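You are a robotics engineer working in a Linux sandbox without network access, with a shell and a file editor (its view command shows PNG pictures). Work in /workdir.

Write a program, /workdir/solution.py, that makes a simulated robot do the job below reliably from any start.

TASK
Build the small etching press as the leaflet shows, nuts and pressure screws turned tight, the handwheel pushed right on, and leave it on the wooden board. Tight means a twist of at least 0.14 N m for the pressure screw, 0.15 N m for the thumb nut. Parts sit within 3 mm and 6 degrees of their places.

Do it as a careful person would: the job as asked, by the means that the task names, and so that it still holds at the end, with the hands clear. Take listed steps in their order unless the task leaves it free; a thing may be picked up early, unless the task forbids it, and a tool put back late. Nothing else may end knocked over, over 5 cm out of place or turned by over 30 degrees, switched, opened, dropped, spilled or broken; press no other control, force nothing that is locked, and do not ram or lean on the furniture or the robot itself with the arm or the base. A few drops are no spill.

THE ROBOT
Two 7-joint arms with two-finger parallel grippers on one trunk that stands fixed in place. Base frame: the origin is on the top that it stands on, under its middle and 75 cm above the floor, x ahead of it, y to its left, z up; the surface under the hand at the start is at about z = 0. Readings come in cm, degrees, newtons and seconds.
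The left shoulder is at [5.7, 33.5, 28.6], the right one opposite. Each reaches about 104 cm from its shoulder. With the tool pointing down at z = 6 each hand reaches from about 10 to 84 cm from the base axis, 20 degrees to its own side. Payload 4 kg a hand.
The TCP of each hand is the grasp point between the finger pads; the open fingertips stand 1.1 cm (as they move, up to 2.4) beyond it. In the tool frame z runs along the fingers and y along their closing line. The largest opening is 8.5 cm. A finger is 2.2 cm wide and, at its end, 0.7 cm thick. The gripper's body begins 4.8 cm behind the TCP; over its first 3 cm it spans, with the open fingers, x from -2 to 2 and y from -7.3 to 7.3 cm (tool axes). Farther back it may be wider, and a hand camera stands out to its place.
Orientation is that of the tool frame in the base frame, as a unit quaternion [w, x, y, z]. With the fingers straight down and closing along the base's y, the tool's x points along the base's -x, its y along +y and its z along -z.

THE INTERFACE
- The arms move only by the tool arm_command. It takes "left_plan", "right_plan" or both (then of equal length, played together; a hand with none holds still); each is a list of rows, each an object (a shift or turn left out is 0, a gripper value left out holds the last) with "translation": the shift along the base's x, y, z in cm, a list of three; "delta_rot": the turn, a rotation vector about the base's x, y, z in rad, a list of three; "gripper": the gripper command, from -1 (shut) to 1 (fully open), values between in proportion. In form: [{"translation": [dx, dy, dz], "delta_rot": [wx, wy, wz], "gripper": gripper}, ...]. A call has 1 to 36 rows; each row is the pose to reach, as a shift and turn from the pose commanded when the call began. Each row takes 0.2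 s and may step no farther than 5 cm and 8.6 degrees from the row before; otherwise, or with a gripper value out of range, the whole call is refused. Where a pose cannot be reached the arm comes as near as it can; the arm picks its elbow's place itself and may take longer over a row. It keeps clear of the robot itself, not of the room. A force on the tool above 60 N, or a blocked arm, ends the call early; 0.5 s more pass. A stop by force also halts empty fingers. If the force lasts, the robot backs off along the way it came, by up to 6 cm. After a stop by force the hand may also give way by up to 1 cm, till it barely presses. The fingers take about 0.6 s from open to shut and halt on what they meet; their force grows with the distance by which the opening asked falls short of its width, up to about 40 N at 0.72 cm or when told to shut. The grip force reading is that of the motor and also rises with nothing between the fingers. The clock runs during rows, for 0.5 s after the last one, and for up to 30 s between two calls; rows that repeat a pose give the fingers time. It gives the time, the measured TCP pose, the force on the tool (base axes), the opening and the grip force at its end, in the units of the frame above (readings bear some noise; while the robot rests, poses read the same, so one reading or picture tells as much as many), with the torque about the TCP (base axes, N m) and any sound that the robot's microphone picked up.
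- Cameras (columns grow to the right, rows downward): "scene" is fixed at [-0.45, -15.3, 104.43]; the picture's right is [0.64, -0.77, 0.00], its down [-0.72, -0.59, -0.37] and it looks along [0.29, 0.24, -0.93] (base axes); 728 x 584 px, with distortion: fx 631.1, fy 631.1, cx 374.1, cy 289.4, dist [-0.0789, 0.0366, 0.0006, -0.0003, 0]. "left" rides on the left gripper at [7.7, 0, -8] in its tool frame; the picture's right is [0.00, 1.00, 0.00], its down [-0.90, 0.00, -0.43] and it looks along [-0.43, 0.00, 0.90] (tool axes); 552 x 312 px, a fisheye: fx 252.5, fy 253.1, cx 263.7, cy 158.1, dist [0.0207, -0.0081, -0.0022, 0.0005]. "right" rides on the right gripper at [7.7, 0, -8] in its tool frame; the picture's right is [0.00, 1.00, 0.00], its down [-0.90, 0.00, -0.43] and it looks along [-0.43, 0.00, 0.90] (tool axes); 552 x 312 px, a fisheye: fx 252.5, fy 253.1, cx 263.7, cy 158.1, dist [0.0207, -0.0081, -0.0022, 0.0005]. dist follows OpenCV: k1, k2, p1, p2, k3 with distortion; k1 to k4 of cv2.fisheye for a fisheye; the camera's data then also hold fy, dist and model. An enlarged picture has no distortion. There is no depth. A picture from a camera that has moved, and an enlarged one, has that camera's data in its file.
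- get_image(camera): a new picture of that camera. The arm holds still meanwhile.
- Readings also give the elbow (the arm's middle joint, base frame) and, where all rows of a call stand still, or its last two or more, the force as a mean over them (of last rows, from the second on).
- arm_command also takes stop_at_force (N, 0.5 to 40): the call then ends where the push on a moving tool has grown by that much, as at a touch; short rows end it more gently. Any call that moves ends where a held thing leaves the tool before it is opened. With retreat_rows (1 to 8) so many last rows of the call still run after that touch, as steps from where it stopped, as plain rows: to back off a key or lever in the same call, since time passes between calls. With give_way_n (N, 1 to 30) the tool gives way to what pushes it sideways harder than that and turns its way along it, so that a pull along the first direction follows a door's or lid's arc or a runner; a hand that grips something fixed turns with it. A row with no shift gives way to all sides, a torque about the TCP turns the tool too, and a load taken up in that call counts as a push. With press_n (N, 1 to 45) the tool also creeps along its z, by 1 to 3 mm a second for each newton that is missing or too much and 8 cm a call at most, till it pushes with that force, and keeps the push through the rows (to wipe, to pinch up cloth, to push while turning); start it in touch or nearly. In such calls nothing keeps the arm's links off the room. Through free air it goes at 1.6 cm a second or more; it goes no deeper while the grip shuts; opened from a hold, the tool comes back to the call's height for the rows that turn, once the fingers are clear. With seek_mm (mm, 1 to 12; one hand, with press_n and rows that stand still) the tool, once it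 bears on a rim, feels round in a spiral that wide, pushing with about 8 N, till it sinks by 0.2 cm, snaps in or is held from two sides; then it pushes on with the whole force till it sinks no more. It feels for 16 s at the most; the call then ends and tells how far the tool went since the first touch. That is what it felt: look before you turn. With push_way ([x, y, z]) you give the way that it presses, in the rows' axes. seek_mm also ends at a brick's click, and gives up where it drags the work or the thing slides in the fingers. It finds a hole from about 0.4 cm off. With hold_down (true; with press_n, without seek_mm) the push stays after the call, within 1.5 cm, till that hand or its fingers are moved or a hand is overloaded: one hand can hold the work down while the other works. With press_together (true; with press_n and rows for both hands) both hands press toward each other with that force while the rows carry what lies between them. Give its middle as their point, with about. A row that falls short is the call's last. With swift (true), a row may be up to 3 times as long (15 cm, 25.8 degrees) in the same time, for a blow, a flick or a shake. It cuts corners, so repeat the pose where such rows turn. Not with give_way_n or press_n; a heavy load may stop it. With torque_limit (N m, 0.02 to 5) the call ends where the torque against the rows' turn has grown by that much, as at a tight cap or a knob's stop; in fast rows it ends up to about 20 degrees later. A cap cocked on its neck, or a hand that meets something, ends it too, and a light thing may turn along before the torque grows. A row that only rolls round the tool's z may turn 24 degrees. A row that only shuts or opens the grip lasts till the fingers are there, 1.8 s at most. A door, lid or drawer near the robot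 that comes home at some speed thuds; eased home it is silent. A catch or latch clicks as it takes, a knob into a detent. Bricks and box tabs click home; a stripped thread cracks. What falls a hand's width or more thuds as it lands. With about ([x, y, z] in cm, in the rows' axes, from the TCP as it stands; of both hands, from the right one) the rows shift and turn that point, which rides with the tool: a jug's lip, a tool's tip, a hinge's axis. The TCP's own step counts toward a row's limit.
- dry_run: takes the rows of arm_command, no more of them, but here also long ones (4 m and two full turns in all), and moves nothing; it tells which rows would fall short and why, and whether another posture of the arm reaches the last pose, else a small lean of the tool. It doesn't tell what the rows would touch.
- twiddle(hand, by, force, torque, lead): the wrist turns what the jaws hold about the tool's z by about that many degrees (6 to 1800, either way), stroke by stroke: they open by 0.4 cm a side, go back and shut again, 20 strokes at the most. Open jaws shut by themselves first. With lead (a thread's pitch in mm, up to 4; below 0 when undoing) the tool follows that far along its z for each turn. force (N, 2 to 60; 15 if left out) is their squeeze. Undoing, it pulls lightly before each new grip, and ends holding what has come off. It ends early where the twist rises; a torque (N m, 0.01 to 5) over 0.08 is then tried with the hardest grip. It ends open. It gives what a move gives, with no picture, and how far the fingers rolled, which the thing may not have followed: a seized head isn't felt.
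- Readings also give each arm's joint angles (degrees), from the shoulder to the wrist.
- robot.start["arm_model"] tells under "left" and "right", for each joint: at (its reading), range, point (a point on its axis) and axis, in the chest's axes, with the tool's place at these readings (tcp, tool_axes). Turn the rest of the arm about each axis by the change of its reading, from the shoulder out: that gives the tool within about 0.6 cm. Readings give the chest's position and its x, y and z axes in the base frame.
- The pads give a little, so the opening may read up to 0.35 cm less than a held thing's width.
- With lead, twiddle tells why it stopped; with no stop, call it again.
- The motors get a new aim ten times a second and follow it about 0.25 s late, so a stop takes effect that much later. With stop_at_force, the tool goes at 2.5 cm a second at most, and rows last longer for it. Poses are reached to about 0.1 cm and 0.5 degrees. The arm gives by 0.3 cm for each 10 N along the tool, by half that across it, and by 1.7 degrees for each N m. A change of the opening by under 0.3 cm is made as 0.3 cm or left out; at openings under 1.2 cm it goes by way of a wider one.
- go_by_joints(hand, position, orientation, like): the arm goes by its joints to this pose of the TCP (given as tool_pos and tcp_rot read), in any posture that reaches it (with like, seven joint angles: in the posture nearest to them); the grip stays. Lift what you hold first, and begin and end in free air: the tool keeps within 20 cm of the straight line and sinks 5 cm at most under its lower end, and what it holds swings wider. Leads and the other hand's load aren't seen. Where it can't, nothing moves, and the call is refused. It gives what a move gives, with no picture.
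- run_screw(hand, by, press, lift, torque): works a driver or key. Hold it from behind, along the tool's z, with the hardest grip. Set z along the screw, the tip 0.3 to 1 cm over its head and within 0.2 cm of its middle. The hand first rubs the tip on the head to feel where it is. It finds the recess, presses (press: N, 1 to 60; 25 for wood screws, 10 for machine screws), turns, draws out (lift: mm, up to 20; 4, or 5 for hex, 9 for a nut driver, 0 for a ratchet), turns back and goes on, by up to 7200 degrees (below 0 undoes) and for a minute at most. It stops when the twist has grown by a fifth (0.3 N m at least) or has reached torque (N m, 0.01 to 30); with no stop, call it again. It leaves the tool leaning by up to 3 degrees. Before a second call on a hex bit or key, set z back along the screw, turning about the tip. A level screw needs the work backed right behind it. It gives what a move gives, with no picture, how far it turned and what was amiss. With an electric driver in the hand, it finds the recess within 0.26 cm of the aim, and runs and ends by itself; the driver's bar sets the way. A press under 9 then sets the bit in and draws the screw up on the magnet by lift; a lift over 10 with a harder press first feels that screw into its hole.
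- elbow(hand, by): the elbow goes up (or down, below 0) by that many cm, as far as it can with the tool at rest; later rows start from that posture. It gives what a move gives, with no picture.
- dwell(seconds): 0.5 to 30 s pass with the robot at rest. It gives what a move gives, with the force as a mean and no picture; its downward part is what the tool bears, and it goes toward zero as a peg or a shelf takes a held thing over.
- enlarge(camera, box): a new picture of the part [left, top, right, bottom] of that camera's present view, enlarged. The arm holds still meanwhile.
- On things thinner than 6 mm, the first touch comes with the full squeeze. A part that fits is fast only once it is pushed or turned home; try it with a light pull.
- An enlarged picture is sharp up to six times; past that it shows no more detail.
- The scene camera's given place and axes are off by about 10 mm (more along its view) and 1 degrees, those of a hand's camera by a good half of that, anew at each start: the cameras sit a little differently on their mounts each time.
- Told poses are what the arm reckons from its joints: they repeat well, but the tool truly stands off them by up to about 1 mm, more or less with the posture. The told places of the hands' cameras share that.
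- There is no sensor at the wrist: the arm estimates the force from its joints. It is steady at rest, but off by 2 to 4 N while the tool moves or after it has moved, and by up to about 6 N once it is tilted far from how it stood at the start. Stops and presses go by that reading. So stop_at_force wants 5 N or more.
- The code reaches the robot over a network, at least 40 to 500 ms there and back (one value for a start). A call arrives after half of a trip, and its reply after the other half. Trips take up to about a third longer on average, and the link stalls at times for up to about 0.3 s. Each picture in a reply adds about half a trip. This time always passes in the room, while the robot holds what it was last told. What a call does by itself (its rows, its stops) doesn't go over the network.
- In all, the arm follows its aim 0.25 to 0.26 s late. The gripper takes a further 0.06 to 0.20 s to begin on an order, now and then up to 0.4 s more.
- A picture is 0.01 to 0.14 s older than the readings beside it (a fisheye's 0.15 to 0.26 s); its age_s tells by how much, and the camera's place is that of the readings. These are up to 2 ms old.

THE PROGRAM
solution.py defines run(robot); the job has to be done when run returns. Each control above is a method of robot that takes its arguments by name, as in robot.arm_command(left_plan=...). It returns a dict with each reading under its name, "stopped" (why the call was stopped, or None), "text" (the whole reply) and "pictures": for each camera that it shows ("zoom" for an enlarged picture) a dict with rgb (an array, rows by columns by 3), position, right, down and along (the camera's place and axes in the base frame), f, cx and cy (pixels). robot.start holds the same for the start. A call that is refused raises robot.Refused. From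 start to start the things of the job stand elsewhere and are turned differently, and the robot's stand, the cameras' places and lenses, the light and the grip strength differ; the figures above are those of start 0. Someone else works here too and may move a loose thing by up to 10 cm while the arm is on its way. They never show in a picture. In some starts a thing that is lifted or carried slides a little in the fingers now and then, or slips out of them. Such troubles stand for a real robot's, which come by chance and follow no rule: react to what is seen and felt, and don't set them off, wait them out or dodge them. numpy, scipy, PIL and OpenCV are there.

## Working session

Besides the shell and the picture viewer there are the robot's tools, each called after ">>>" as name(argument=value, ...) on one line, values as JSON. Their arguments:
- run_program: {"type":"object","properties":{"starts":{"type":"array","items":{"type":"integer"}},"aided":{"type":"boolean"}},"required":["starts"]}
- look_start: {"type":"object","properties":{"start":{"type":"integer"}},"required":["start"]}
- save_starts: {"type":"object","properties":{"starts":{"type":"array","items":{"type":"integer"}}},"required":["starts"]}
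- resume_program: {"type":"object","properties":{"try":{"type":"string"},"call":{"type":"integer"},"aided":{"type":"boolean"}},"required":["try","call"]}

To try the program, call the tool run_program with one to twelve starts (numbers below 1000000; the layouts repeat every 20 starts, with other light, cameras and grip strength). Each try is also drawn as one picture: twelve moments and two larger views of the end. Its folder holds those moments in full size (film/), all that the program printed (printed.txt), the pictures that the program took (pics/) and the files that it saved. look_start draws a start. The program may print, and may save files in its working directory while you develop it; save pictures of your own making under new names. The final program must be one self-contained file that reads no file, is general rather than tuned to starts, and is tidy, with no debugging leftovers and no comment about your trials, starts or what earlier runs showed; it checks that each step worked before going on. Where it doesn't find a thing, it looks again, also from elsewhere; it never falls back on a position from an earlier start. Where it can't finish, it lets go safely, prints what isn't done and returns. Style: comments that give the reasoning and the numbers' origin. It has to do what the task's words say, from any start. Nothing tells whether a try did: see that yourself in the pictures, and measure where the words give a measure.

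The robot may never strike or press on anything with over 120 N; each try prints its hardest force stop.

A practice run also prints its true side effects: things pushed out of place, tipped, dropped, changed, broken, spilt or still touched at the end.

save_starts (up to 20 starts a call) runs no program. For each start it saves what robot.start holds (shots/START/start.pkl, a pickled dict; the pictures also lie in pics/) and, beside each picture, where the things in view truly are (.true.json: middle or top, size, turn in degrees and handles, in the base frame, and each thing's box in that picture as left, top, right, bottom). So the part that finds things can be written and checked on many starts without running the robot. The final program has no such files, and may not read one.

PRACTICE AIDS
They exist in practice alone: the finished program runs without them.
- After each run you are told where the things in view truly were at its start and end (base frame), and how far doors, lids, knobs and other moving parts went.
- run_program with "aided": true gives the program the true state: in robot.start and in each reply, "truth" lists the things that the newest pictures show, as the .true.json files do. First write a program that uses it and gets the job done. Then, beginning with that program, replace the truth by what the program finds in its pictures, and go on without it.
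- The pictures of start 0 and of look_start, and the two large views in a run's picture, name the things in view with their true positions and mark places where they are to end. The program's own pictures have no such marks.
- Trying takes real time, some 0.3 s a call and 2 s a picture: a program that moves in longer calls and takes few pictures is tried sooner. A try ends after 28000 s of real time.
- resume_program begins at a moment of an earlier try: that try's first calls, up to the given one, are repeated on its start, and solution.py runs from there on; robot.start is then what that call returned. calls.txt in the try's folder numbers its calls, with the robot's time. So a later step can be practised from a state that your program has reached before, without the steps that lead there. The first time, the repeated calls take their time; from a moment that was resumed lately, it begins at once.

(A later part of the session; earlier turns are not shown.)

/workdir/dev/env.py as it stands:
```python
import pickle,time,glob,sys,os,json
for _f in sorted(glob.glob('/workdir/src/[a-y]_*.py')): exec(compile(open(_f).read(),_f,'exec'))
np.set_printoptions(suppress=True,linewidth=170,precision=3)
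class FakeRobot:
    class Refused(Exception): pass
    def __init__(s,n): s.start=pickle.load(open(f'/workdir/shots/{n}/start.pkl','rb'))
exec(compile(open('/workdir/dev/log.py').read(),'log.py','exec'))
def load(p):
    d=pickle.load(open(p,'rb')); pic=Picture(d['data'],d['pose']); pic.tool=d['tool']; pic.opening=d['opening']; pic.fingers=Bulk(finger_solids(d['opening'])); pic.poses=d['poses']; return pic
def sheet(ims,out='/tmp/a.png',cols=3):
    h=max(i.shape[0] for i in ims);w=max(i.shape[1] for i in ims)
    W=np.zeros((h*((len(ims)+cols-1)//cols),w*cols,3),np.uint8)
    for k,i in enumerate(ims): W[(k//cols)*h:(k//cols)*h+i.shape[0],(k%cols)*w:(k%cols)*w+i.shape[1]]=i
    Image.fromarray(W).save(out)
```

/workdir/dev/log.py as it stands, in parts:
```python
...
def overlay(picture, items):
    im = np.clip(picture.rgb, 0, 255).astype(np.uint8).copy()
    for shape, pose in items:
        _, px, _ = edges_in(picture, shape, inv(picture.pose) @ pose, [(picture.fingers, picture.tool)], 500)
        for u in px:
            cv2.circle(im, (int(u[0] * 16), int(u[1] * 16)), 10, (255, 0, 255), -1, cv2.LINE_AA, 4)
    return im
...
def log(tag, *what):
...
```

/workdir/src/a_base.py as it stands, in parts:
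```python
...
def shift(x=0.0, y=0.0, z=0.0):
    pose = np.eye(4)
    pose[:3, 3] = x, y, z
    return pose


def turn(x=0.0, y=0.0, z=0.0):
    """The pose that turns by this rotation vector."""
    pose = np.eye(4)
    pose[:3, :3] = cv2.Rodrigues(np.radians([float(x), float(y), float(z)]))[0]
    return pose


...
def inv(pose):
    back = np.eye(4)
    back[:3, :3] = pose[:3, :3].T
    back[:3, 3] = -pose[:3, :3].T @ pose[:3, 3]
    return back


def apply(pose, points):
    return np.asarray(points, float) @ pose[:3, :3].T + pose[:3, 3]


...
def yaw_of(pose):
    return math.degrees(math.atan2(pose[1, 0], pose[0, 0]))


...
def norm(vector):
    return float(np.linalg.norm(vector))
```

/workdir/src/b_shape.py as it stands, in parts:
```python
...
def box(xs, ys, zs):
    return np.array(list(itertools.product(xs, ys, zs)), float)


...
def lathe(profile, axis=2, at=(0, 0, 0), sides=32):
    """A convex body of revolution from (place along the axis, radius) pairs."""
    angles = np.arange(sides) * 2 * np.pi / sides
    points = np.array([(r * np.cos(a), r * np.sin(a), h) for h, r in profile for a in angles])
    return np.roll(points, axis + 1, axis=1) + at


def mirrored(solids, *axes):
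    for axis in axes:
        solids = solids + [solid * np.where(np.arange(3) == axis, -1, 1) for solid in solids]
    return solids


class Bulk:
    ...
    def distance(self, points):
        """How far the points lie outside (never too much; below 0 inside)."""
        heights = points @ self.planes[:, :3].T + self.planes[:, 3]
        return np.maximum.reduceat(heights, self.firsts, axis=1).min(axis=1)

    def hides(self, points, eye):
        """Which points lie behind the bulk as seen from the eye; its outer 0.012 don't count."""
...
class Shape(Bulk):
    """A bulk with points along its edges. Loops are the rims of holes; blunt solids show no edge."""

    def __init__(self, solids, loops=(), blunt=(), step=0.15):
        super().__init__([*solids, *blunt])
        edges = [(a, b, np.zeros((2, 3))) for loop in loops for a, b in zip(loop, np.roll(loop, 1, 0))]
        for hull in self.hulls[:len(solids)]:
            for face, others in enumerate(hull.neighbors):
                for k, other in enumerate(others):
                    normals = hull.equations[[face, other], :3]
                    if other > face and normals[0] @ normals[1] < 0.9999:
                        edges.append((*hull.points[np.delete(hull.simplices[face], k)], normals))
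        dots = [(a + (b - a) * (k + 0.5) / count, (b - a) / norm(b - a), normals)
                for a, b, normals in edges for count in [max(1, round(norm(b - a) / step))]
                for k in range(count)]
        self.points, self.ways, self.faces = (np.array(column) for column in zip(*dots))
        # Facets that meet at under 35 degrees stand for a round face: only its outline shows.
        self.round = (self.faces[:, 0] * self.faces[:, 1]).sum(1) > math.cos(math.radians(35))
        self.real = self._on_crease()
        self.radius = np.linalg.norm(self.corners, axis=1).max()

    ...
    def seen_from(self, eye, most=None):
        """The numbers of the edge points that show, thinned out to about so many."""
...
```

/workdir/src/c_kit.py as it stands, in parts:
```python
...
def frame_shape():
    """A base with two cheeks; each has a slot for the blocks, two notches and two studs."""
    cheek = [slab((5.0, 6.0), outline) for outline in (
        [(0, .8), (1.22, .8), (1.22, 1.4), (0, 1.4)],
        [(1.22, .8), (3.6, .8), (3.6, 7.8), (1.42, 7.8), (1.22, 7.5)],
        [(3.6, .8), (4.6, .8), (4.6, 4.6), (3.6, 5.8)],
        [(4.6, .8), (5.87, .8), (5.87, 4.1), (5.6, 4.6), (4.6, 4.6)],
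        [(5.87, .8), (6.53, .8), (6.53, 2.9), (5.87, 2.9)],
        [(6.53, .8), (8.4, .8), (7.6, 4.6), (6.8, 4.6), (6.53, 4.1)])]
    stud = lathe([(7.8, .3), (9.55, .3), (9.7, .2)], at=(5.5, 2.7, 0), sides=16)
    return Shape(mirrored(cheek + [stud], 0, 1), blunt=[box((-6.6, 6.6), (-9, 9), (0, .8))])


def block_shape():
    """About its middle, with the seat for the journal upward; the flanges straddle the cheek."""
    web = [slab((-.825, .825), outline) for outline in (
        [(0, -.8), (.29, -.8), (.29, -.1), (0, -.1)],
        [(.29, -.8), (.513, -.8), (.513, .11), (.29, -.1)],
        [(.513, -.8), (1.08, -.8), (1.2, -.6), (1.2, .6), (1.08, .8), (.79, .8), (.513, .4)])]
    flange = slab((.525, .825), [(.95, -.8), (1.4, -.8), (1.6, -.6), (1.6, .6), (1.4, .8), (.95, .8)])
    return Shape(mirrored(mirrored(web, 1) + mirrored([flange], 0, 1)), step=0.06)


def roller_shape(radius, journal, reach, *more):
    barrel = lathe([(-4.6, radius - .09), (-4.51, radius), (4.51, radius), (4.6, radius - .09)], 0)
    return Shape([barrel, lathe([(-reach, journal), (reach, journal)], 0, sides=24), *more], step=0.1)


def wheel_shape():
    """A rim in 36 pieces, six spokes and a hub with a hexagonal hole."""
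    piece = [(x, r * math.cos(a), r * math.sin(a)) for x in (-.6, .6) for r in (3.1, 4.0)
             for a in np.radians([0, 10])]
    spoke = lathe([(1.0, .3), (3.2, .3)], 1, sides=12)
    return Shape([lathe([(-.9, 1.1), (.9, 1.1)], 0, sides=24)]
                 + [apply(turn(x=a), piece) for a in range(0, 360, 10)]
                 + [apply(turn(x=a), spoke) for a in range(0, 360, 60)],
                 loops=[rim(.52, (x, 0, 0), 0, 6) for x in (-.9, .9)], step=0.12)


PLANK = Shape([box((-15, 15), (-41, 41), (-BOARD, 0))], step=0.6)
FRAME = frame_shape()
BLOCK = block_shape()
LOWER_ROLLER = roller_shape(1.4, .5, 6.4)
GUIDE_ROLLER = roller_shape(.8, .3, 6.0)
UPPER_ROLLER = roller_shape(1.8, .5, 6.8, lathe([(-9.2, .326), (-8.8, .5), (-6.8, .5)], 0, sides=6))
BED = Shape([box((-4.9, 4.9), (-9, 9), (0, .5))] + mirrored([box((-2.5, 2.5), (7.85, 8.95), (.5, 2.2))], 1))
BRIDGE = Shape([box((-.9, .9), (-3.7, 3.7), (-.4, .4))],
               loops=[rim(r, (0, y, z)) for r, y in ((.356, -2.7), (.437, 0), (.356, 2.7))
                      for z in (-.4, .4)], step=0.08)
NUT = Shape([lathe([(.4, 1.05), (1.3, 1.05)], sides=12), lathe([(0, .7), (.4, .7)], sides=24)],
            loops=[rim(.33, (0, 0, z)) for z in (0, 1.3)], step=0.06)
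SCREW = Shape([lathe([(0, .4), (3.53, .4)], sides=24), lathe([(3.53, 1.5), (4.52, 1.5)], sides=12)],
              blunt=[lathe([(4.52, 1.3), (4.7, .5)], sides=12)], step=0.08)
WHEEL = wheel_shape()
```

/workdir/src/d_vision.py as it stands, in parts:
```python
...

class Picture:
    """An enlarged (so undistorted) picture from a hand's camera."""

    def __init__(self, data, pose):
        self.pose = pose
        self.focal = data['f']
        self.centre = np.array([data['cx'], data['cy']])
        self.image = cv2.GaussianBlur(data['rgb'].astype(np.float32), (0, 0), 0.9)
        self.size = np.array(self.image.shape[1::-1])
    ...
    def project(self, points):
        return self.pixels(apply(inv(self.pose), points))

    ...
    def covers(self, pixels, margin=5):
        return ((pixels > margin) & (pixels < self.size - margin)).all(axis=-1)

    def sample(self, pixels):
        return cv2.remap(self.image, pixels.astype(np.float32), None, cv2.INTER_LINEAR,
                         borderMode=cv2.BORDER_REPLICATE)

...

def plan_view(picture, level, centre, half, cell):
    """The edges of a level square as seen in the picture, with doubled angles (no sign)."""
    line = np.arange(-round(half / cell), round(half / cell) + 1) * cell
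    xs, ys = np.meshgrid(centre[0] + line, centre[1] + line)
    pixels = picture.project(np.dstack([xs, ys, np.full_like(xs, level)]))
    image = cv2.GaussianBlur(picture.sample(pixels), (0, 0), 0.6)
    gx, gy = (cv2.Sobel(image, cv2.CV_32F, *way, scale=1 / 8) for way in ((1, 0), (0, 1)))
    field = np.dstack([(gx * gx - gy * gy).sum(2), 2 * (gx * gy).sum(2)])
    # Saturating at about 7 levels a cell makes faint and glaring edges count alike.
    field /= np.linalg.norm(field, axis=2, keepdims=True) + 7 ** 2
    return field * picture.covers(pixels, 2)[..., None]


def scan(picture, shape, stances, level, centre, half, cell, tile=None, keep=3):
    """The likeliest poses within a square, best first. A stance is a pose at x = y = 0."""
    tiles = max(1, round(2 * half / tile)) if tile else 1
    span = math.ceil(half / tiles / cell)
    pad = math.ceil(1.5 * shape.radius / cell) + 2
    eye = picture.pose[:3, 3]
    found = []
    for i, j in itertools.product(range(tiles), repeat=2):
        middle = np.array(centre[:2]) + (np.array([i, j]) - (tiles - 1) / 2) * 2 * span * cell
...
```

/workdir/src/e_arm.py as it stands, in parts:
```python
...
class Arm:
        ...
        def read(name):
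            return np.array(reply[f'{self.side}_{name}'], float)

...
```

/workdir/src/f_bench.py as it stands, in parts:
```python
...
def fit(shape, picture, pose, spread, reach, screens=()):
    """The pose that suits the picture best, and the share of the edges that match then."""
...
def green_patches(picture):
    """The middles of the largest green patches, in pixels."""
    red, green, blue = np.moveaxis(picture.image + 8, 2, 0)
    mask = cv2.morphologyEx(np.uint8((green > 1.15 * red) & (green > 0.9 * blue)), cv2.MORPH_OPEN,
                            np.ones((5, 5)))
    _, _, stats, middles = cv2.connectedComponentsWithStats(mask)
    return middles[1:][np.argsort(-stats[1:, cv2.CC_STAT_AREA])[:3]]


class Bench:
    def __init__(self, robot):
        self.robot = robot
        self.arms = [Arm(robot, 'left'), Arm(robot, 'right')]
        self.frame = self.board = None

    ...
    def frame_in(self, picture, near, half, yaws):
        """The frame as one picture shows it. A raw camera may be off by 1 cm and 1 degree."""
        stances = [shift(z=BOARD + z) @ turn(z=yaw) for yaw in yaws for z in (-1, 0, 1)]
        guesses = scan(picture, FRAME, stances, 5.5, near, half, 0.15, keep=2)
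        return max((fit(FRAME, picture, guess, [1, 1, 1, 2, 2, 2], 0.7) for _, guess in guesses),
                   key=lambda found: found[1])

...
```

View /tmp/a.png

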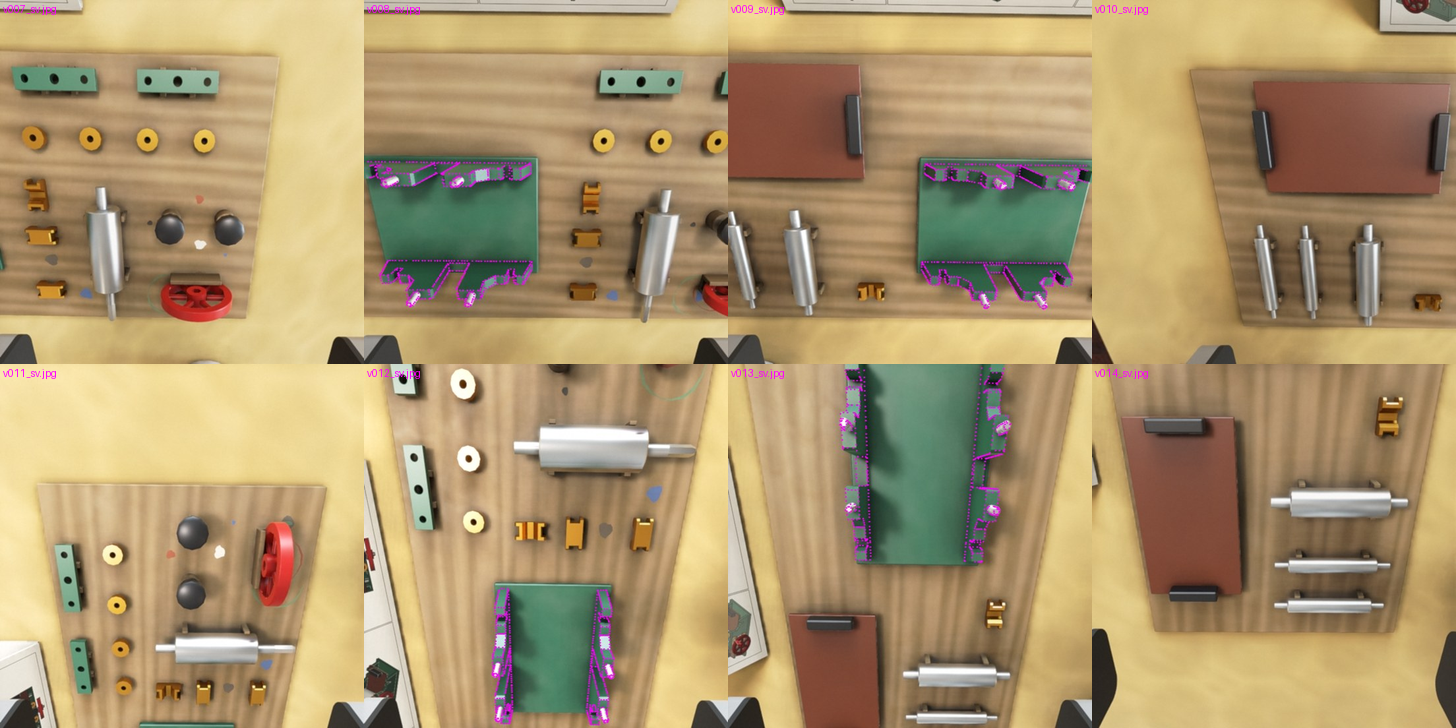

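```bash
cd /workdir && python3 - <<'EOF'
s=open('src/d_vision.py').read()
a=s.index('def scan(')
s=s[:a]+'''def scan(picture, shape, stances, middle, half, cell, keep=3):
    """The likeliest poses within a square, best first. A stance is a pose at x = y = 0."""
    span, pad = math.ceil(half / cell), math.ceil(1.5 * shape.radius / cell) + 2
    eye, middle = picture.pose[:3, 3], np.array(middle[:2])
    level = apply(stances[0], shape.corners)[:, 2] @ np.ones(len(shape.corners)) / len(shape.corners)
    field = plan_view(picture, level, middle, (span + pad) * cell, cell)
    scores = []
    for stance in stances:
        pose = shift(*middle) @ stance
        shown = shape.seen_from(apply(inv(pose), eye), 120)
        rays = [apply(pose, shape.points[shown] + k * shape.ways[shown]) - eye for k in (0, 0.01)]
        start, end = (eye[:2] + ray[:, :2] * (level - eye[2]) / ray[:, 2:] for ray in rays)
        angle = 2 * np.arctan2(*(end - start).T[::-1])
        cells = np.clip(np.round((start - middle) / cell).astype(int) + pad, 0, 2 * pad)
        low, high = cells.min(axis=0), cells.max(axis=0)
        stencil = np.zeros((*(high - low + 1)[::-1], 2), np.float32)
        np.add.at(stencil, tuple((cells - low).T[::-1]),
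                  -np.c_[np.cos(angle), np.sin(angle)] / len(angle))
        part = field[low[1]:high[1] + 2 * span + 1, low[0]:high[0] + 2 * span + 1]
        scores.append(cv2.matchTemplate(np.ascontiguousarray(part), stencil, cv2.TM_CCORR))
    best, which = np.max(scores, axis=0), np.argmax(scores, axis=0)
    apart = 2 * round(0.4 / cell) + 1
    peaks = np.argwhere(best >= cv2.dilate(best, np.ones((apart, apart))))
    peaks = peaks[np.argsort(-best[tuple(peaks.T)])[:keep]]
    return [(float(best[row, column]),
             shift(*middle + (np.array([column, row]) - span) * cell) @ stances[which[row, column]])
            for row, column in peaks]


'''
open('src/d_vision.py','w').write(s)
s=open('src/f_bench.py').read()
s=s.replace("for z in (-1, 0, 1)]","for z in range(-2, 3)]").replace("scan(picture, FRAME, stances, 5.5, near, half, 0.15, keep=2)","scan(picture, FRAME, stances, near, half, 0.15, keep=2)")
open('src/f_bench.py','w').write(s)
s=open('src/c_kit.py').read()
s=s.replace("(7.85, 8.95)","(7.8, 9)")
open('src/c_kit.py','w').write(s)
EOF
cat > /tmp/t.py <<'EOF'
exec(open('/workdir/dev/env.py').read())
K=dict(bed=(BED,[shift(z=2.1)],180,4,.25,1),upper=(UPPER_ROLLER,[shift(z=3.4)],360,5,.2,1),lower=(LOWER_ROLLER,[shift(z=3)],180,5,.2,1),guide=(GUIDE_ROLLER,[shift(z=2.4)],180,5,.2,2),
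 wheel=(WHEEL,[shift(z=4.9)],180,10,.2,1),bridge=(BRIDGE,[shift(z=2)],180,6,.15,2),screw=(SCREW,[shift(z=.9)],30,30,.12,2),block=(BLOCK,[shift(z=1.7),shift(z=1.7)@turn(y=180)],180,15,.12,4),nut=(NUT,[shift(z=.9)],30,30,.12,4))
d=sys.argv[1]; o=int(sys.argv[2])
pics=[load(f) for f in sorted(glob.glob(d+'/v*_sv.pkl'))][o:o+4]
F=pics[0].poses[0]; print(F[:3,3]); items=[]
for name,(sh,rests,per,stp,cell,n) in K.items():
    t=time.time(); c=[]
    st_=[turn(z=a)@r for r in rests for a in range(0,per,stp)]
    for x,y in itertools.product(np.arange(-10,13,11),np.arange(-38.5,39,11)):
        m=apply(F,(x+1,y,0))
        p=min(pics,key=lambda p:abs(p.project(m)-p.size/2).max())
        c+=[(s,q,p) for s,q in scan(p,sh,st_,m,5.7,cell,3)]
    c.sort(key=lambda e:-e[0]); out=[]
    for s,q,p in c:
        if any(norm(q[:2,3]-e[1][:2,3])<1.5 for e in out): continue
        q2,m=fit(sh,p,q,[.3,.3,.1,1,1,4],.3); out.append((s,q2,m))
        if len(out)>=n+2: break
    print(name,round(time.time()-t,1),' | '.join(f'{s:.2f} {m:.2f} ({q[0,3]-F[0,3]-1:.1f},{q[1,3]-F[1,3]:.1f},{yaw_of(q):.0f}{"D" if q[2,2]<0 else ""})' for s,q,m in out))
EOF
python3 /tmp/t.py runs/007_start3 0; python3 /tmp/t.py runs/007_start1 0;  python3 /tmp/t.py runs/007_start3 4
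```

```text
[31.788  1.036  0.9  ]
bed 2.1 0.51 0.60 (8.5,24.0,0) | 0.44 0.61 (0.8,0.0,0) | 0.39 0.46 (-1.8,18.3,-0)
upper 4.3 0.58 0.68 (-4.0,-22.1,-0) | 0.41 0.39 (4.6,4.7,90) | 0.39 0.33 (-6.4,4.7,-100)
lower 1.9 0.56 0.78 (-6.0,22.0,0) | 0.54 0.57 (-4.4,-21.7,-1) | 0.49 0.57 (4.1,4.4,90)
guide 1.7 0.63 0.74 (-6.6,21.8,1) | 0.62 0.54 (-6.0,29.1,-0) | 0.56 0.63 (-6.0,34.1,0) | 0.49 0.61 (-4.8,-20.4,-1)
wheel 1.4 0.78 0.42 (-3.5,-23.0,91) | 0.70 0.18 (6.5,-0.3,3) | 0.70 0.22 (6.8,-1.7,-2)
bridge 1.4 0.90 1.00 (12.2,-29.6,0) | 0.84 0.96 (12.2,-18.6,0) | 0.62 0.63 (-5.9,22.1,90) | 0.57 0.56 (-7.8,22.1,90)
screw 0.3 0.81 0.91 (-1.0,-29.0,1) | 0.76 0.87 (-1.1,-35.0,-0) | 0.50 0.39 (11.9,-15.6,-1) | 0.48 0.28 (7.1,-20.3,-0)
block 1.5 0.53 0.50 (12.2,-17.0,179D) | 0.52 0.90 (-10.0,14.5,-0) | 0.51 0.45 (12.2,-19.8,-180D) | 0.51 0.85 (-10.0,-14.6,-180D) | 0.49 0.39 (-7.6,-22.0,-91D) | 0.48 0.52 (12.2,-31.7,-179D)
nut 0.2 0.93 1.00 (7.2,-26.6,-0) | 0.92 1.00 (7.2,-32.3,0) | 0.88 0.82 (7.2,-21.2,-1) | 0.88 0.89 (7.2,-15.7,0) | 0.57 0.52 (12.3,-15.9,-1) | 0.51 0.37 (12.3,-32.3,1)
[26.791  1.098  0.9  ]
bed 2.2 0.57 0.76 (8.5,23.6,-0) | 0.41 0.59 (0.8,0.1,-0) | 0.40 0.66 (8.5,22.2,-0)
upper 4.0 0.58 0.70 (-4.1,-22.0,-0) | 0.36 0.34 (4.4,-4.5,-89) | 0.33 0.33 (1.5,-13.7,-91)
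lower 1.7 0.58 0.58 (-4.5,-21.7,-1) | 0.51 0.74 (-6.0,22.0,0) | 0.42 0.54 (4.1,-4.5,90)
guide 1.7 0.65 0.74 (-6.7,21.7,1) | 0.62 0.62 (-6.0,29.0,-0) | 0.60 0.68 (-6.0,34.0,0) | 0.48 0.36 (-5.2,-22.4,-2)
wheel 1.3 0.70 0.39 (-3.6,-23.0,91) | 0.69 0.43 (13.6,-30.9,1) | 0.67 0.44 (13.8,-21.7,2)
bridge 1.4 0.82 0.96 (12.1,-18.4,0) | 0.80 1.00 (12.1,-29.7,-0) | 0.60 0.49 (-5.8,22.1,91) | 0.57 0.40 (-7.9,22.1,90)
screw 0.3 0.81 0.94 (-1.1,-29.0,0) | 0.73 0.92 (-1.1,-35.0,-1) | 0.52 0.33 (7.6,-21.6,-1) | 0.50 0.31 (7.3,-26.6,-1)
block 1.4 0.56 0.91 (-10.1,-14.5,-180D) | 0.55 0.86 (-10.1,14.5,-0) | 0.48 0.49 (12.1,-16.9,179D) | 0.47 0.40 (12.1,-19.7,180D) | 0.45 0.86 (-3.1,14.5,-0) | 0.45 0.46 (12.0,-28.3,180D)
nut 0.2 0.92 0.91 (7.1,-26.7,-0) | 0.91 0.97 (7.1,-32.4,-0) | 0.91 0.92 (7.2,-21.1,-1) | 0.85 0.93 (5.8,-13.4,0) | 0.57 0.47 (12.2,-15.8,0) | 0.51 0.39 (12.1,-32.4,0)
[31.788  1.036  0.9  ]
bed 2.3 0.69 0.76 (8.5,23.7,0) | 0.45 0.48 (8.5,25.7,0) | 0.44 0.35 (-0.6,-0.8,0)
upper 4.0 0.58 0.81 (-4.0,-21.9,-0) | 0.36 0.53 (-11.5,-34.4,-90) | 0.36 0.27 (11.1,-10.5,85)
lower 1.8 0.63 0.56 (-4.1,-21.9,-0) | 0.59 0.74 (-6.0,22.0,0) | 0.40 0.44 (-1.1,-31.8,90)
guide 1.7 0.64 0.61 (-6.0,29.0,1) | 0.61 0.82 (-6.0,34.1,0) | 0.52 0.64 (-4.1,-22.6,0) | 0.51 0.55 (-6.1,22.0,0)
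wheel 1.4 0.79 0.44 (2.8,20.2,1) | 0.79 0.35 (2.8,22.4,0) | 0.77 0.64 (3.2,23.9,0)
bridge 1.6 0.81 0.85 (12.2,-29.6,-0) | 0.80 0.91 (12.2,-18.4,-0) | 0.58 0.65 (-4.7,-21.9,90) | 0.55 0.55 (-5.3,22.8,90)
screw 0.3 0.86 0.95 (-1.0,-34.9,0) | 0.80 0.92 (-1.0,-29.0,0) | 0.60 0.24 (6.5,-27.6,0) | 0.55 0.33 (6.5,-20.4,1)
block 1.5 0.49 0.90 (-3.0,-14.5,-179D) | 0.49 0.38 (5.2,-4.2,176D) | 0.49 0.80 (1.5,-14.7,90) | 0.48 0.53 (5.3,-2.4,177D) | 0.45 0.41 (-7.1,-21.9,-91D) | 0.45 0.87 (-10.0,-14.5,-180D)
nut 0.2 0.87 0.85 (7.2,-21.1,-0) | 0.84 0.83 (7.2,-15.4,0) | 0.81 0.87 (7.2,-26.7,0) | 0.77 0.82 (7.2,-32.3,-0) | 0.58 0.39 (-0.6,-34.8,0) | 0.47 0.52 (0.2,-14.5,-0)
```

```bash
cd /workdir && cat > /tmp/t.py <<'EOF'
exec(open('/workdir/dev/env.py').read())
import matplotlib; matplotlib.use('Agg'); import matplotlib.pyplot as plt
K=dict(bed=[(8.5,23.5,2.6,3.5,6)],roller=[(-4,-22,3.4,3.5,1.2),(-6,22,3,3.5,.9),(-6,29,2.4,3.5,.4)],wheel=[(-9,-32,8.7,.4,1.5)],bridge=[(12.2,-17,2.4,.7,.7),(12.2,-31,2.4,.7,.7)],
 screw=[(-1,-29,5.4,.9,.9)],block=[(-10,14.5,1.9,.6,1.),(-10,-14.5,2.2,.6,1.)],nut=[(7.2,-26.6+.65,2.2,.15,.15),(7.2,-21.1+.65,2.2,.15,.15)],board=[(8,10,.9,3,3),(2,-28,.9,.5,5),(-12,30,.9,1,5)],cloth=[(-18,0,0,1,20),(0,46,0,10,2),(0,-46,0,10,2)],frame=[(-1,0,1.7,2,6)])
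D={k:[] for k in K}; rng=np.random.default_rng(0)
B={0:(32.8,11.1),1:(27.8,1.1),4:(32.8,-3.9),9:(27.8,16.1),10:(32.8,16.1),13:(32.8,1.1),3:(32.8,1.1),11:(32.8,6.1)}
for f in glob.glob('runs/00[57]_start*/v*_sv.pkl'):
    c=B[int(f.split('start')[1].split('/')[0])]; p=load(f)
    if p.focal<330: continue
    for k,l in K.items():
        for x,y,z,a,b in l:
            P=np.c_[c[0]+x+rng.uniform(-a,a,6),c[1]+y+rng.uniform(-b,b,6),np.full(6,z)]
            px=p.project(P); ok=p.covers(px)&~p.fingers.hides(apply(inv(p.tool),P),apply(inv(p.tool),p.pose[:3,3]))&(apply(inv(p.pose),P)[:,2]>5)
            if ok.any(): D[k].append(p.sample(px[ok][None])[0])
fig,ax=plt.subplots(1,2,figsize=(16,8))
for k,v in D.items():
    v=np.vstack(v)+8; a=np.log(v[:,0]/v[:,1]); b=np.log(v[:,1]/v[:,2])
    ax[0].scatter(a,b,s=5,label=k); ax[1].scatter(b,v.max(1),s=5)
ax[0].legend(markerscale=3); ax[0].set_xlabel('ln r/g'); ax[0].set_ylabel('ln g/b'); ax[0].grid(); ax[1].grid(); ax[1].set_xlabel('ln g/b'); plt.tight_layout(); plt.savefig('/tmp/a.png',dpi=85)
EOF
python3 /tmp/t.py
```

```text
Traceback (most recent call last):
  File "/tmp/t.py", line 2, in <module>
    import matplotlib; matplotlib.use('Agg'); import matplotlib.pyplot as plt
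    ^^^^^^^^^^^^^^^^^
ModuleNotFoundError: No module named 'matplotlib'
```

View /tmp/a.png

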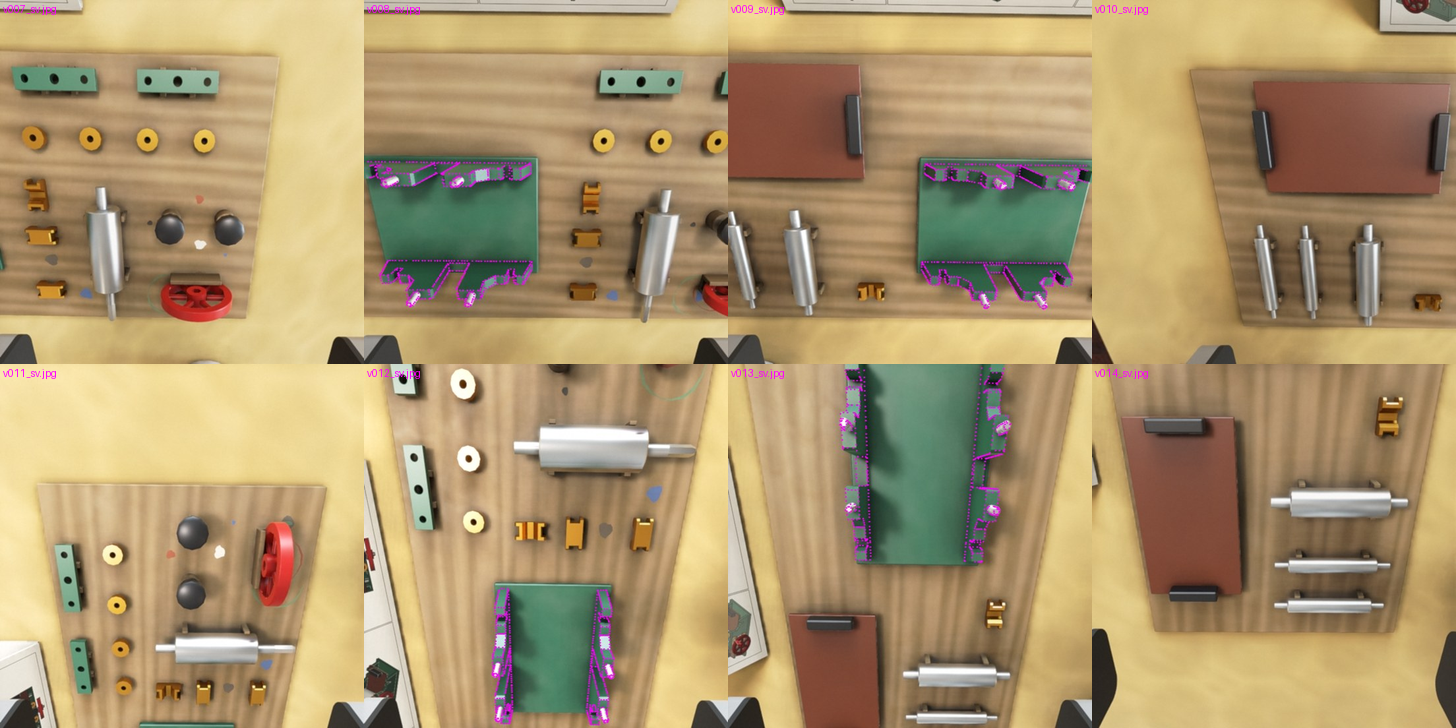

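```bash
cd /workdir && sed -i '/matplotlib/d; /^fig,ax/,$d' /tmp/t.py && cat >> /tmp/t.py <<'EOF'
for k,v in D.items():
    v=np.vstack(v)+8; a=np.log(v[:,0]/v[:,1]); b=np.log(v[:,1]/v[:,2]); q=[2,10,50,90,98]
    print(f'{k:7s} r/g',np.percentile(a,q).round(2),'g/b',np.percentile(b,q).round(2),'max',np.percentile(v.max(1)-8,q).round(0))
EOF
python3 /tmp/t.py
```

```text
bed     r/g [0.17 0.23 0.46 0.54 0.56] g/b [0.01 0.08 0.2  0.27 0.29] max [102. 108. 127. 163. 188.]
roller  r/g [-0.06 -0.04 -0.    0.03  0.05] g/b [-0.05 -0.03 -0.    0.03  0.06] max [125. 154. 189. 240. 255.]
wheel   r/g [0.68 0.89 1.13 1.27 1.3 ] g/b [-0.05  0.    0.05  0.1   0.14] max [168. 180. 203. 238. 250.]
bridge  r/g [-0.51 -0.44 -0.26 -0.15 -0.05] g/b [0.04 0.07 0.13 0.21 0.24] max [117. 138. 170. 199. 206.]
screw   r/g [-0.12 -0.05  0.    0.05  0.07] g/b [-0.1  -0.08 -0.02  0.03  0.06] max [ 49.  53.  70. 132. 192.]
block   r/g [0.13 0.22 0.36 0.47 0.63] g/b [0.42 0.81 0.97 1.08 1.35] max [ 81. 106. 169. 226. 250.]
nut     r/g [-0.    0.01  0.17  0.31  0.35] g/b [0.02 0.1  0.75 0.98 1.04] max [168. 186. 220. 252. 255.]
board   r/g [-0.04  0.07  0.17  0.21  0.23] g/b [-0.01  0.12  0.26  0.33  0.36] max [ 98. 115. 157. 188. 202.]
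cloth   r/g [0.02 0.06 0.1  0.14 0.17] g/b [0.2  0.25 0.37 0.42 0.46] max [169. 186. 216. 242. 253.]
frame   r/g [-0.59 -0.56 -0.45 -0.35 -0.26] g/b [0.1  0.14 0.19 0.25 0.27] max [ 90.  98. 124. 140. 148.]
```

```bash
cd /workdir && python3 - <<'EOF'
s=open('src/d_vision.py').read()
s=s.replace('''class Picture:''','''def tinted(image, colour):
    """Which pixels have this colour. Ratios of the channels don't change with the light;
    the wood lies at about 0.17 (red over green) and 0.26 (green over blue), the cloth near it."""
    red, green, blue = np.moveaxis(np.log(image + 8), -1, 0)
    warm, yellow, bright = red - green, green - blue, image.max(axis=-1)
    grey = (abs(warm) < 0.11) & (abs(yellow) < 0.11)
    return {'brass': (yellow > 0.58) | (bright > 245) & (warm < 0.1) & (image[..., 1] > 240),
            'steel': grey & (bright > 90),
            'black': grey & (bright < 150) | (bright < 45),
            'brown': (warm > yellow + 0.08) & (warm < 0.75),
            'red': warm > yellow + 0.5,
            'green': warm < -0.1}[colour]


class Picture:''')
s=s.replace('''def plan_view(picture, level, centre, half, cell):
    """The edges of a level square as seen in the picture, with doubled angles (no sign)."""''','''def plan_view(picture, colour, level, centre, half, cell):
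    """A level square as the picture shows it: its edges, with doubled angles so that they have
    no sign, and where it has the colour."""''')
s=s.replace('''    return field * picture.covers(pixels, 2)[..., None]''','''    field = np.dstack([field, tinted(image, colour)])
    return np.float32(field * picture.covers(pixels, 2)[..., None])''')
a=s.index('def scan(')
s=s[:a]+'''def scan(picture, shape, stances, middle, half, cell, keep=3):
    """The likeliest poses within a square, best first. A stance is a pose at x = y = 0."""
    span, pad = math.ceil(half / cell), math.ceil(1.5 * shape.radius / cell) + 2
    eye, middle = picture.pose[:3, 3], np.array(middle[:2])
    level = apply(stances[0], shape.inner)[:, 2].mean()
    field = plan_view(picture, shape.colour, level, middle, (span + pad) * cell, cell)
    if field[..., 2].sum() * cell ** 2 < 0.5:
        return []

    def flat(points):
        rays = apply(pose, points) - eye
        return (eye[:2] + rays[:, :2] * (level - eye[2]) / rays[:, 2:] - middle) / cell

    scores = []
    for stance in stances:
        pose = shift(*middle) @ stance
        shown = shape.seen_from(apply(inv(pose), eye), 120)
        spots = flat(np.vstack([shape.points[shown], shape.inner]))
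        ways = flat(shape.points[shown] + 0.01 * shape.ways[shown]) - spots[:len(shown)]
        angle = 2 * np.arctan2(ways[:, 1], ways[:, 0])
        # The edges make up two thirds of the score and the colour one third.
        weights = np.vstack([np.c_[-np.cos(angle), -np.sin(angle), 0 * angle] / len(angle),
                             np.tile([0, 0, 0.5 / len(shape.inner)], (len(shape.inner), 1))])
        cells = np.clip(np.round(spots).astype(int) + pad, 0, 2 * pad)
        low, high = cells.min(axis=0), cells.max(axis=0)
        stencil = np.zeros((*(high - low + 1)[::-1], 3), np.float32)
        np.add.at(stencil, tuple((cells - low).T[::-1]), weights)
        part = field[low[1]:high[1] + 2 * span + 1, low[0]:high[0] + 2 * span + 1]
        scores.append(cv2.matchTemplate(np.ascontiguousarray(part), stencil, cv2.TM_CCORR))
    best, which = np.max(scores, axis=0), np.argmax(scores, axis=0)
    apart = 2 * round(0.4 / cell) + 1
    peaks = np.argwhere(best >= cv2.dilate(best, np.ones((apart, apart))))
    peaks = peaks[np.argsort(-best[tuple(peaks.T)])[:keep]]
    return [(float(best[row, column]),
             shift(*middle + (np.array([column, row]) - span) * cell) @ stances[which[row, column]])
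            for row, column in peaks]


def colour_share(picture, shape, pose):
    """How much of what the picture shows of the shape has the shape's colour."""
    pixels = picture.project(apply(pose, shape.inner))
    pixels = pixels[picture.covers(pixels)]
    return tinted(picture.sample(pixels[None]), shape.colour).mean() if len(pixels) else 0.0


'''
open('src/d_vision.py','w').write(s)
s=open('src/b_shape.py').read()
s=s.replace('''    def __init__(self, solids, loops=(), blunt=(), step=0.15):
        super().__init__([*solids, *blunt])
''','''    def __init__(self, colour, solids, loops=(), blunt=(), step=0.15):
        super().__init__([*solids, *blunt])
        self.colour = colour
        low, high = self.corners.min(axis=0), self.corners.max(axis=0)
        self.bounds = box(*zip(low, high))
        spots = np.random.default_rng(0).uniform(low, high, (2000, 3))
        self.inner = spots[self.distance(spots) < -0.03][:150]
''')
open('src/b_shape.py','w').write(s)
s=open('src/c_kit.py').read()
s=s.replace("Shape(mirrored(cheek","Shape('green', mirrored(cheek").replace("Shape(mirrored(mirrored(web","Shape('brass', mirrored(mirrored(web").replace("Shape([barrel","Shape('steel', [barrel").replace("Shape([lathe([(-.9","Shape('red', [lathe([(-.9")
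s=s.replace("PLANK = Shape([","PLANK = Shape('brown', [").replace("BED = Shape([","BED = Shape('brown', [").replace("BRIDGE = Shape([","BRIDGE = Shape('green', [").replace("NUT = Shape([","NUT = Shape('brass', [").replace("SCREW = Shape([","SCREW = Shape('black', [")
open('src/c_kit.py','w').write(s)
s=open('src/f_bench.py').read()
s=s.replace('''    red, green, blue = np.moveaxis(picture.image + 8, 2, 0)
    mask = cv2.morphologyEx(np.uint8((green > 1.15 * red) & (green > 0.9 * blue)), cv2.MORPH_OPEN,
                            np.ones((5, 5)))
''','''    mask = cv2.morphologyEx(np.uint8(tinted(picture.image, 'green')), cv2.MORPH_OPEN, np.ones((5, 5)))
''')
open('src/f_bench.py','w').write(s)
EOF
cat > /tmp/t.py <<'EOF'
exec(open('/workdir/dev/env.py').read())
K=dict(bed=(BED,[shift(z=2.1)],180,4,.25,1),upper=(UPPER_ROLLER,[shift(z=3.4)],360,5,.2,1),lower=(LOWER_ROLLER,[shift(z=3)],180,5,.2,1),guide=(GUIDE_ROLLER,[shift(z=2.4)],180,5,.2,2),
 wheel=(WHEEL,[shift(z=4.9)],180,10,.2,1),bridge=(BRIDGE,[shift(z=2)],180,6,.15,2),screw=(SCREW,[shift(z=.9)],30,30,.12,2),block=(BLOCK,[shift(z=1.7),shift(z=1.7)@turn(y=180)],180,15,.12,4),nut=(NUT,[shift(z=.9)],30,30,.12,4))
d=sys.argv[1]; o=int(sys.argv[2])
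pics=[load(f) for f in sorted(glob.glob(d+'/v*_sv.pkl'))][o:o+4]
F=pics[0].poses[0]; print(F[:3,3]); items=[(FRAME,F)]
def overlap(sh,q): return any((o.distance(apply(inv(oq)@q,sh.inner))<.3).mean()>.1 for o,oq in items)
for name,(sh,rests,per,stp,cell,n) in K.items():
    t=time.time(); c=[]
    st_=[turn(z=a)@r for r in rests for a in range(0,per,stp)]
    for x,y in itertools.product(np.arange(-10,13,11),np.arange(-38.5,39,11)):
        m=apply(F,(x+1,y,0))
        p=min(pics,key=lambda p:abs(p.project(m)-p.size/2).max())
        c+=[(s,q,p) for s,q in scan(p,sh,st_,m,5.7,cell,3)]
    c.sort(key=lambda e:-e[0]); out=[]
    for s,q,p in c:
        if overlap(sh,q) or any(norm(q[:2,3]-e[1][:2,3])<1.5 for e in out): continue
        q2,m=fit(sh,p,q,[.3,.3,.1,1,1,4],.3); out.append((s,q2,m,colour_share(p,sh,q2)))
        if len(out)<=n: items.append((sh,q2))
        if len(out)>=n+1: break
    print(name,round(time.time()-t,1),' | '.join(f'{s:.2f} {m:.2f} {cs:.2f} ({q[0,3]-F[0,3]-1:.1f},{q[1,3]-F[1,3]:.1f},{yaw_of(q):.0f}{"D" if q[2,2]<0 else ""})' for s,q,m,cs in out))
sheet([overlay(p,items) for p in pics],cols=2)
EOF
python3 /tmp/t.py runs/007_start3 0; python3 /tmp/t.py runs/007_start11 0;  python3 /tmp/t.py runs/007_start1 4; python3 /tmp/t.py runs/007_start1 0
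```

```text
[31.788  1.036  0.9  ]
bed 3.1 0.96 0.48 0.77 (8.1,23.4,1) | 0.40 0.46 0.00 (-1.8,18.3,-0)
upper 5.5 1.02 0.68 0.81 (-4.0,-22.1,-0) | 0.63 0.37 0.73 (-5.5,21.6,-3)
lower 2.5 1.04 0.78 0.93 (-6.0,22.0,0) | 0.51 0.41 0.50 (-6.3,33.2,1)
guide 2.3 1.09 0.55 0.95 (-6.0,29.1,-0) | 1.03 0.63 0.95 (-6.0,34.1,0) | 0.50 0.32 0.75 (17.7,1.1,94)
wheel 0.5 0.98 0.87 0.85 (-9.1,-32.0,0) | 0.55 0.35 0.00 (-3.3,-20.1,90)
bridge 1.6 1.35 1.00 0.94 (12.2,-29.6,0) | 1.30 0.96 0.95 (12.2,-18.6,0) | 0.50 0.30 0.00 (6.7,5.6,2)
screw 0.4 1.23 0.93 0.83 (-1.0,-29.0,1) | 1.21 0.87 0.86 (-1.1,-35.0,-0) | 0.52 0.39 0.08 (11.9,-15.6,-1)
block 1.1 1.02 0.85 0.99 (-10.0,-14.6,-180D) | 1.01 0.90 1.00 (-10.0,14.5,-0) | 0.95 0.75 0.99 (1.5,-14.9,91) | 0.94 0.88 0.99 (-3.0,-14.6,-180D) | 0.61 0.39 0.67 (7.0,-21.2,-15D)
nut 0.2 1.41 1.00 0.99 (7.2,-26.6,-0) | 1.41 1.00 0.97 (7.2,-32.3,0) | 1.38 0.89 0.98 (7.2,-15.7,0) | 1.38 0.82 1.00 (7.2,-21.2,-1) | 0.31 0.30 0.00 (-10.4,3.3,0)
[31.86   6.129  0.9  ]
bed 3.2 0.61 0.91 0.85 (8.4,23.7,0) | 0.40 0.54 0.01 (-4.5,-30.3,-1)
upper 5.6 1.02 0.69 0.88 (-4.0,-22.0,-0) | 0.57 0.35 0.70 (-5.6,21.7,-1)
lower 2.6 1.01 0.75 0.91 (-6.1,22.0,0) | 0.43 0.32 0.00 (11.6,-30.7,90)
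guide 2.5 1.01 0.71 0.90 (-6.0,29.0,0) | 0.45 0.39 0.00 (12.3,-28.7,90) | 0.43 0.44 0.00 (12.3,-17.2,90)
wheel 0.5 0.97 0.85 0.88 (-9.1,-32.0,-0) | 0.56 0.40 0.00 (1.0,-33.0,-0)
bridge 1.5 1.32 0.96 0.93 (12.2,-18.4,0) | 0.48 0.30 0.12 (6.4,-3.0,-0) | 0.47 0.25 0.00 (6.6,5.3,-0)
screw 0.3 1.33 0.92 0.93 (-1.0,-35.0,-0) | 1.24 0.94 0.88 (-1.0,-29.0,-0) | 0.60 0.49 0.00 (6.3,-32.6,-3)
block 1.2 1.06 0.88 1.00 (-10.0,-14.5,-180D) | 1.03 0.91 1.00 (-10.1,14.5,-0) | 0.99 0.95 0.93 (12.1,-10.0,179D) | 0.94 0.91 0.99 (-3.0,-14.5,-180D) | 0.69 0.42 0.66 (6.9,-21.1,-16D)
nut 0.2 1.40 0.97 0.97 (7.2,-32.4,0) | 1.40 0.94 0.99 (7.2,-15.5,-0) | 1.39 0.99 0.98 (7.2,-26.7,-0) | 1.38 0.86 0.99 (7.2,-21.1,-0) | 0.43 0.46 0.00 (-3.5,-32.5,0)
[26.791  1.098  0.9  ]
bed 3.4 1.09 0.78 0.87 (8.6,23.6,0) | 0.43 0.44 0.08 (-4.5,-30.3,-1)
upper 5.7 1.05 0.78 0.93 (-4.0,-22.0,-0) | 0.72 0.33 0.86 (17.5,-3.9,-90)
lower 2.6 1.11 0.78 0.95 (-6.0,22.1,0) | 0.72 0.29 0.89 (17.6,-4.1,96)
guide 2.4 1.17 0.85 0.96 (-6.0,29.1,0) | 1.06 0.83 0.95 (-5.9,34.1,0) | 0.80 0.43 0.84 (17.2,0.1,90)
wheel 0.6 0.98 0.75 0.95 (-9.0,-32.0,0) | 0.56 0.52 0.00 (3.2,-28.4,-2)
bridge 1.5 1.28 0.87 0.98 (12.2,-29.6,-0) | 1.08 0.93 0.67 (12.2,-18.4,-0) | 0.51 0.64 0.00 (17.6,-10.1,0)
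screw 0.4 1.24 0.94 0.94 (-1.0,-35.0,0) | 1.15 0.85 0.91 (-1.0,-29.0,-0) | 0.75 0.11 0.83 (18.0,40.0,0)
block 1.1 1.01 0.95 0.99 (-3.1,-14.5,-179D) | 0.98 0.88 0.97 (-10.0,-14.5,-180D) | 0.86 0.82 0.89 (-10.0,14.5,0) | 0.80 0.71 0.80 (-3.1,15.0,-0) | 0.61 0.28 0.66 (5.9,-13.4,-88D)
nut 0.2 1.38 0.91 0.98 (5.8,-13.4,0) | 1.31 0.85 0.98 (7.2,-26.7,-1) | 0.86 0.86 0.11 (7.2,-32.3,0) | 0.86 0.84 0.05 (7.2,-21.1,0) | 0.22 0.22 0.00 (15.5,-1.1,-1)
[26.791  1.098  0.9  ]
bed 2.9 1.03 0.52 0.89 (8.2,23.6,0) | 0.37 0.33 0.00 (-5.8,33.4,89)
upper 5.1 1.01 0.70 0.83 (-4.1,-22.0,-0) | 0.61 0.24 0.69 (-7.0,22.1,-11)
lower 2.4 0.96 0.74 0.87 (-6.0,22.0,0) | 0.54 0.39 0.57 (-6.4,28.5,1)
guide 2.3 1.06 0.62 0.94 (-6.0,29.0,-0) | 1.02 0.68 0.94 (-6.0,34.0,0) | 0.53 0.37 0.81 (17.8,-15.9,95)
wheel 0.6 0.96 0.86 0.85 (-9.2,-32.0,0) | 0.60 0.26 0.00 (14.4,28.6,9)
bridge 1.6 1.29 0.96 0.94 (12.1,-18.4,0) | 1.27 1.00 0.94 (12.1,-29.7,-0) | 0.42 0.11 0.00 (16.5,14.4,174)
screw 0.4 1.27 0.93 0.92 (-1.1,-29.0,0) | 1.20 0.92 0.91 (-1.1,-35.0,-1) | 0.53 0.35 0.02 (7.6,-21.7,0)
block 1.3 1.06 0.92 0.99 (-10.1,-14.5,-180D) | 1.05 0.86 1.00 (-10.1,14.5,-0) | 0.93 0.86 1.00 (-3.1,14.5,-0) | 0.90 0.89 0.99 (-3.1,-14.5,-180D) | 0.61 0.29 0.68 (7.1,-21.1,-12D)
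nut 0.2 1.42 0.92 0.98 (7.2,-21.1,-0) | 1.41 0.91 0.97 (7.1,-26.7,-0) | 1.39 0.97 0.98 (7.1,-32.4,-0) | 1.34 0.93 0.98 (5.8,-13.4,0) | 0.29 0.52 0.00 (-11.3,-0.0,-1)
```

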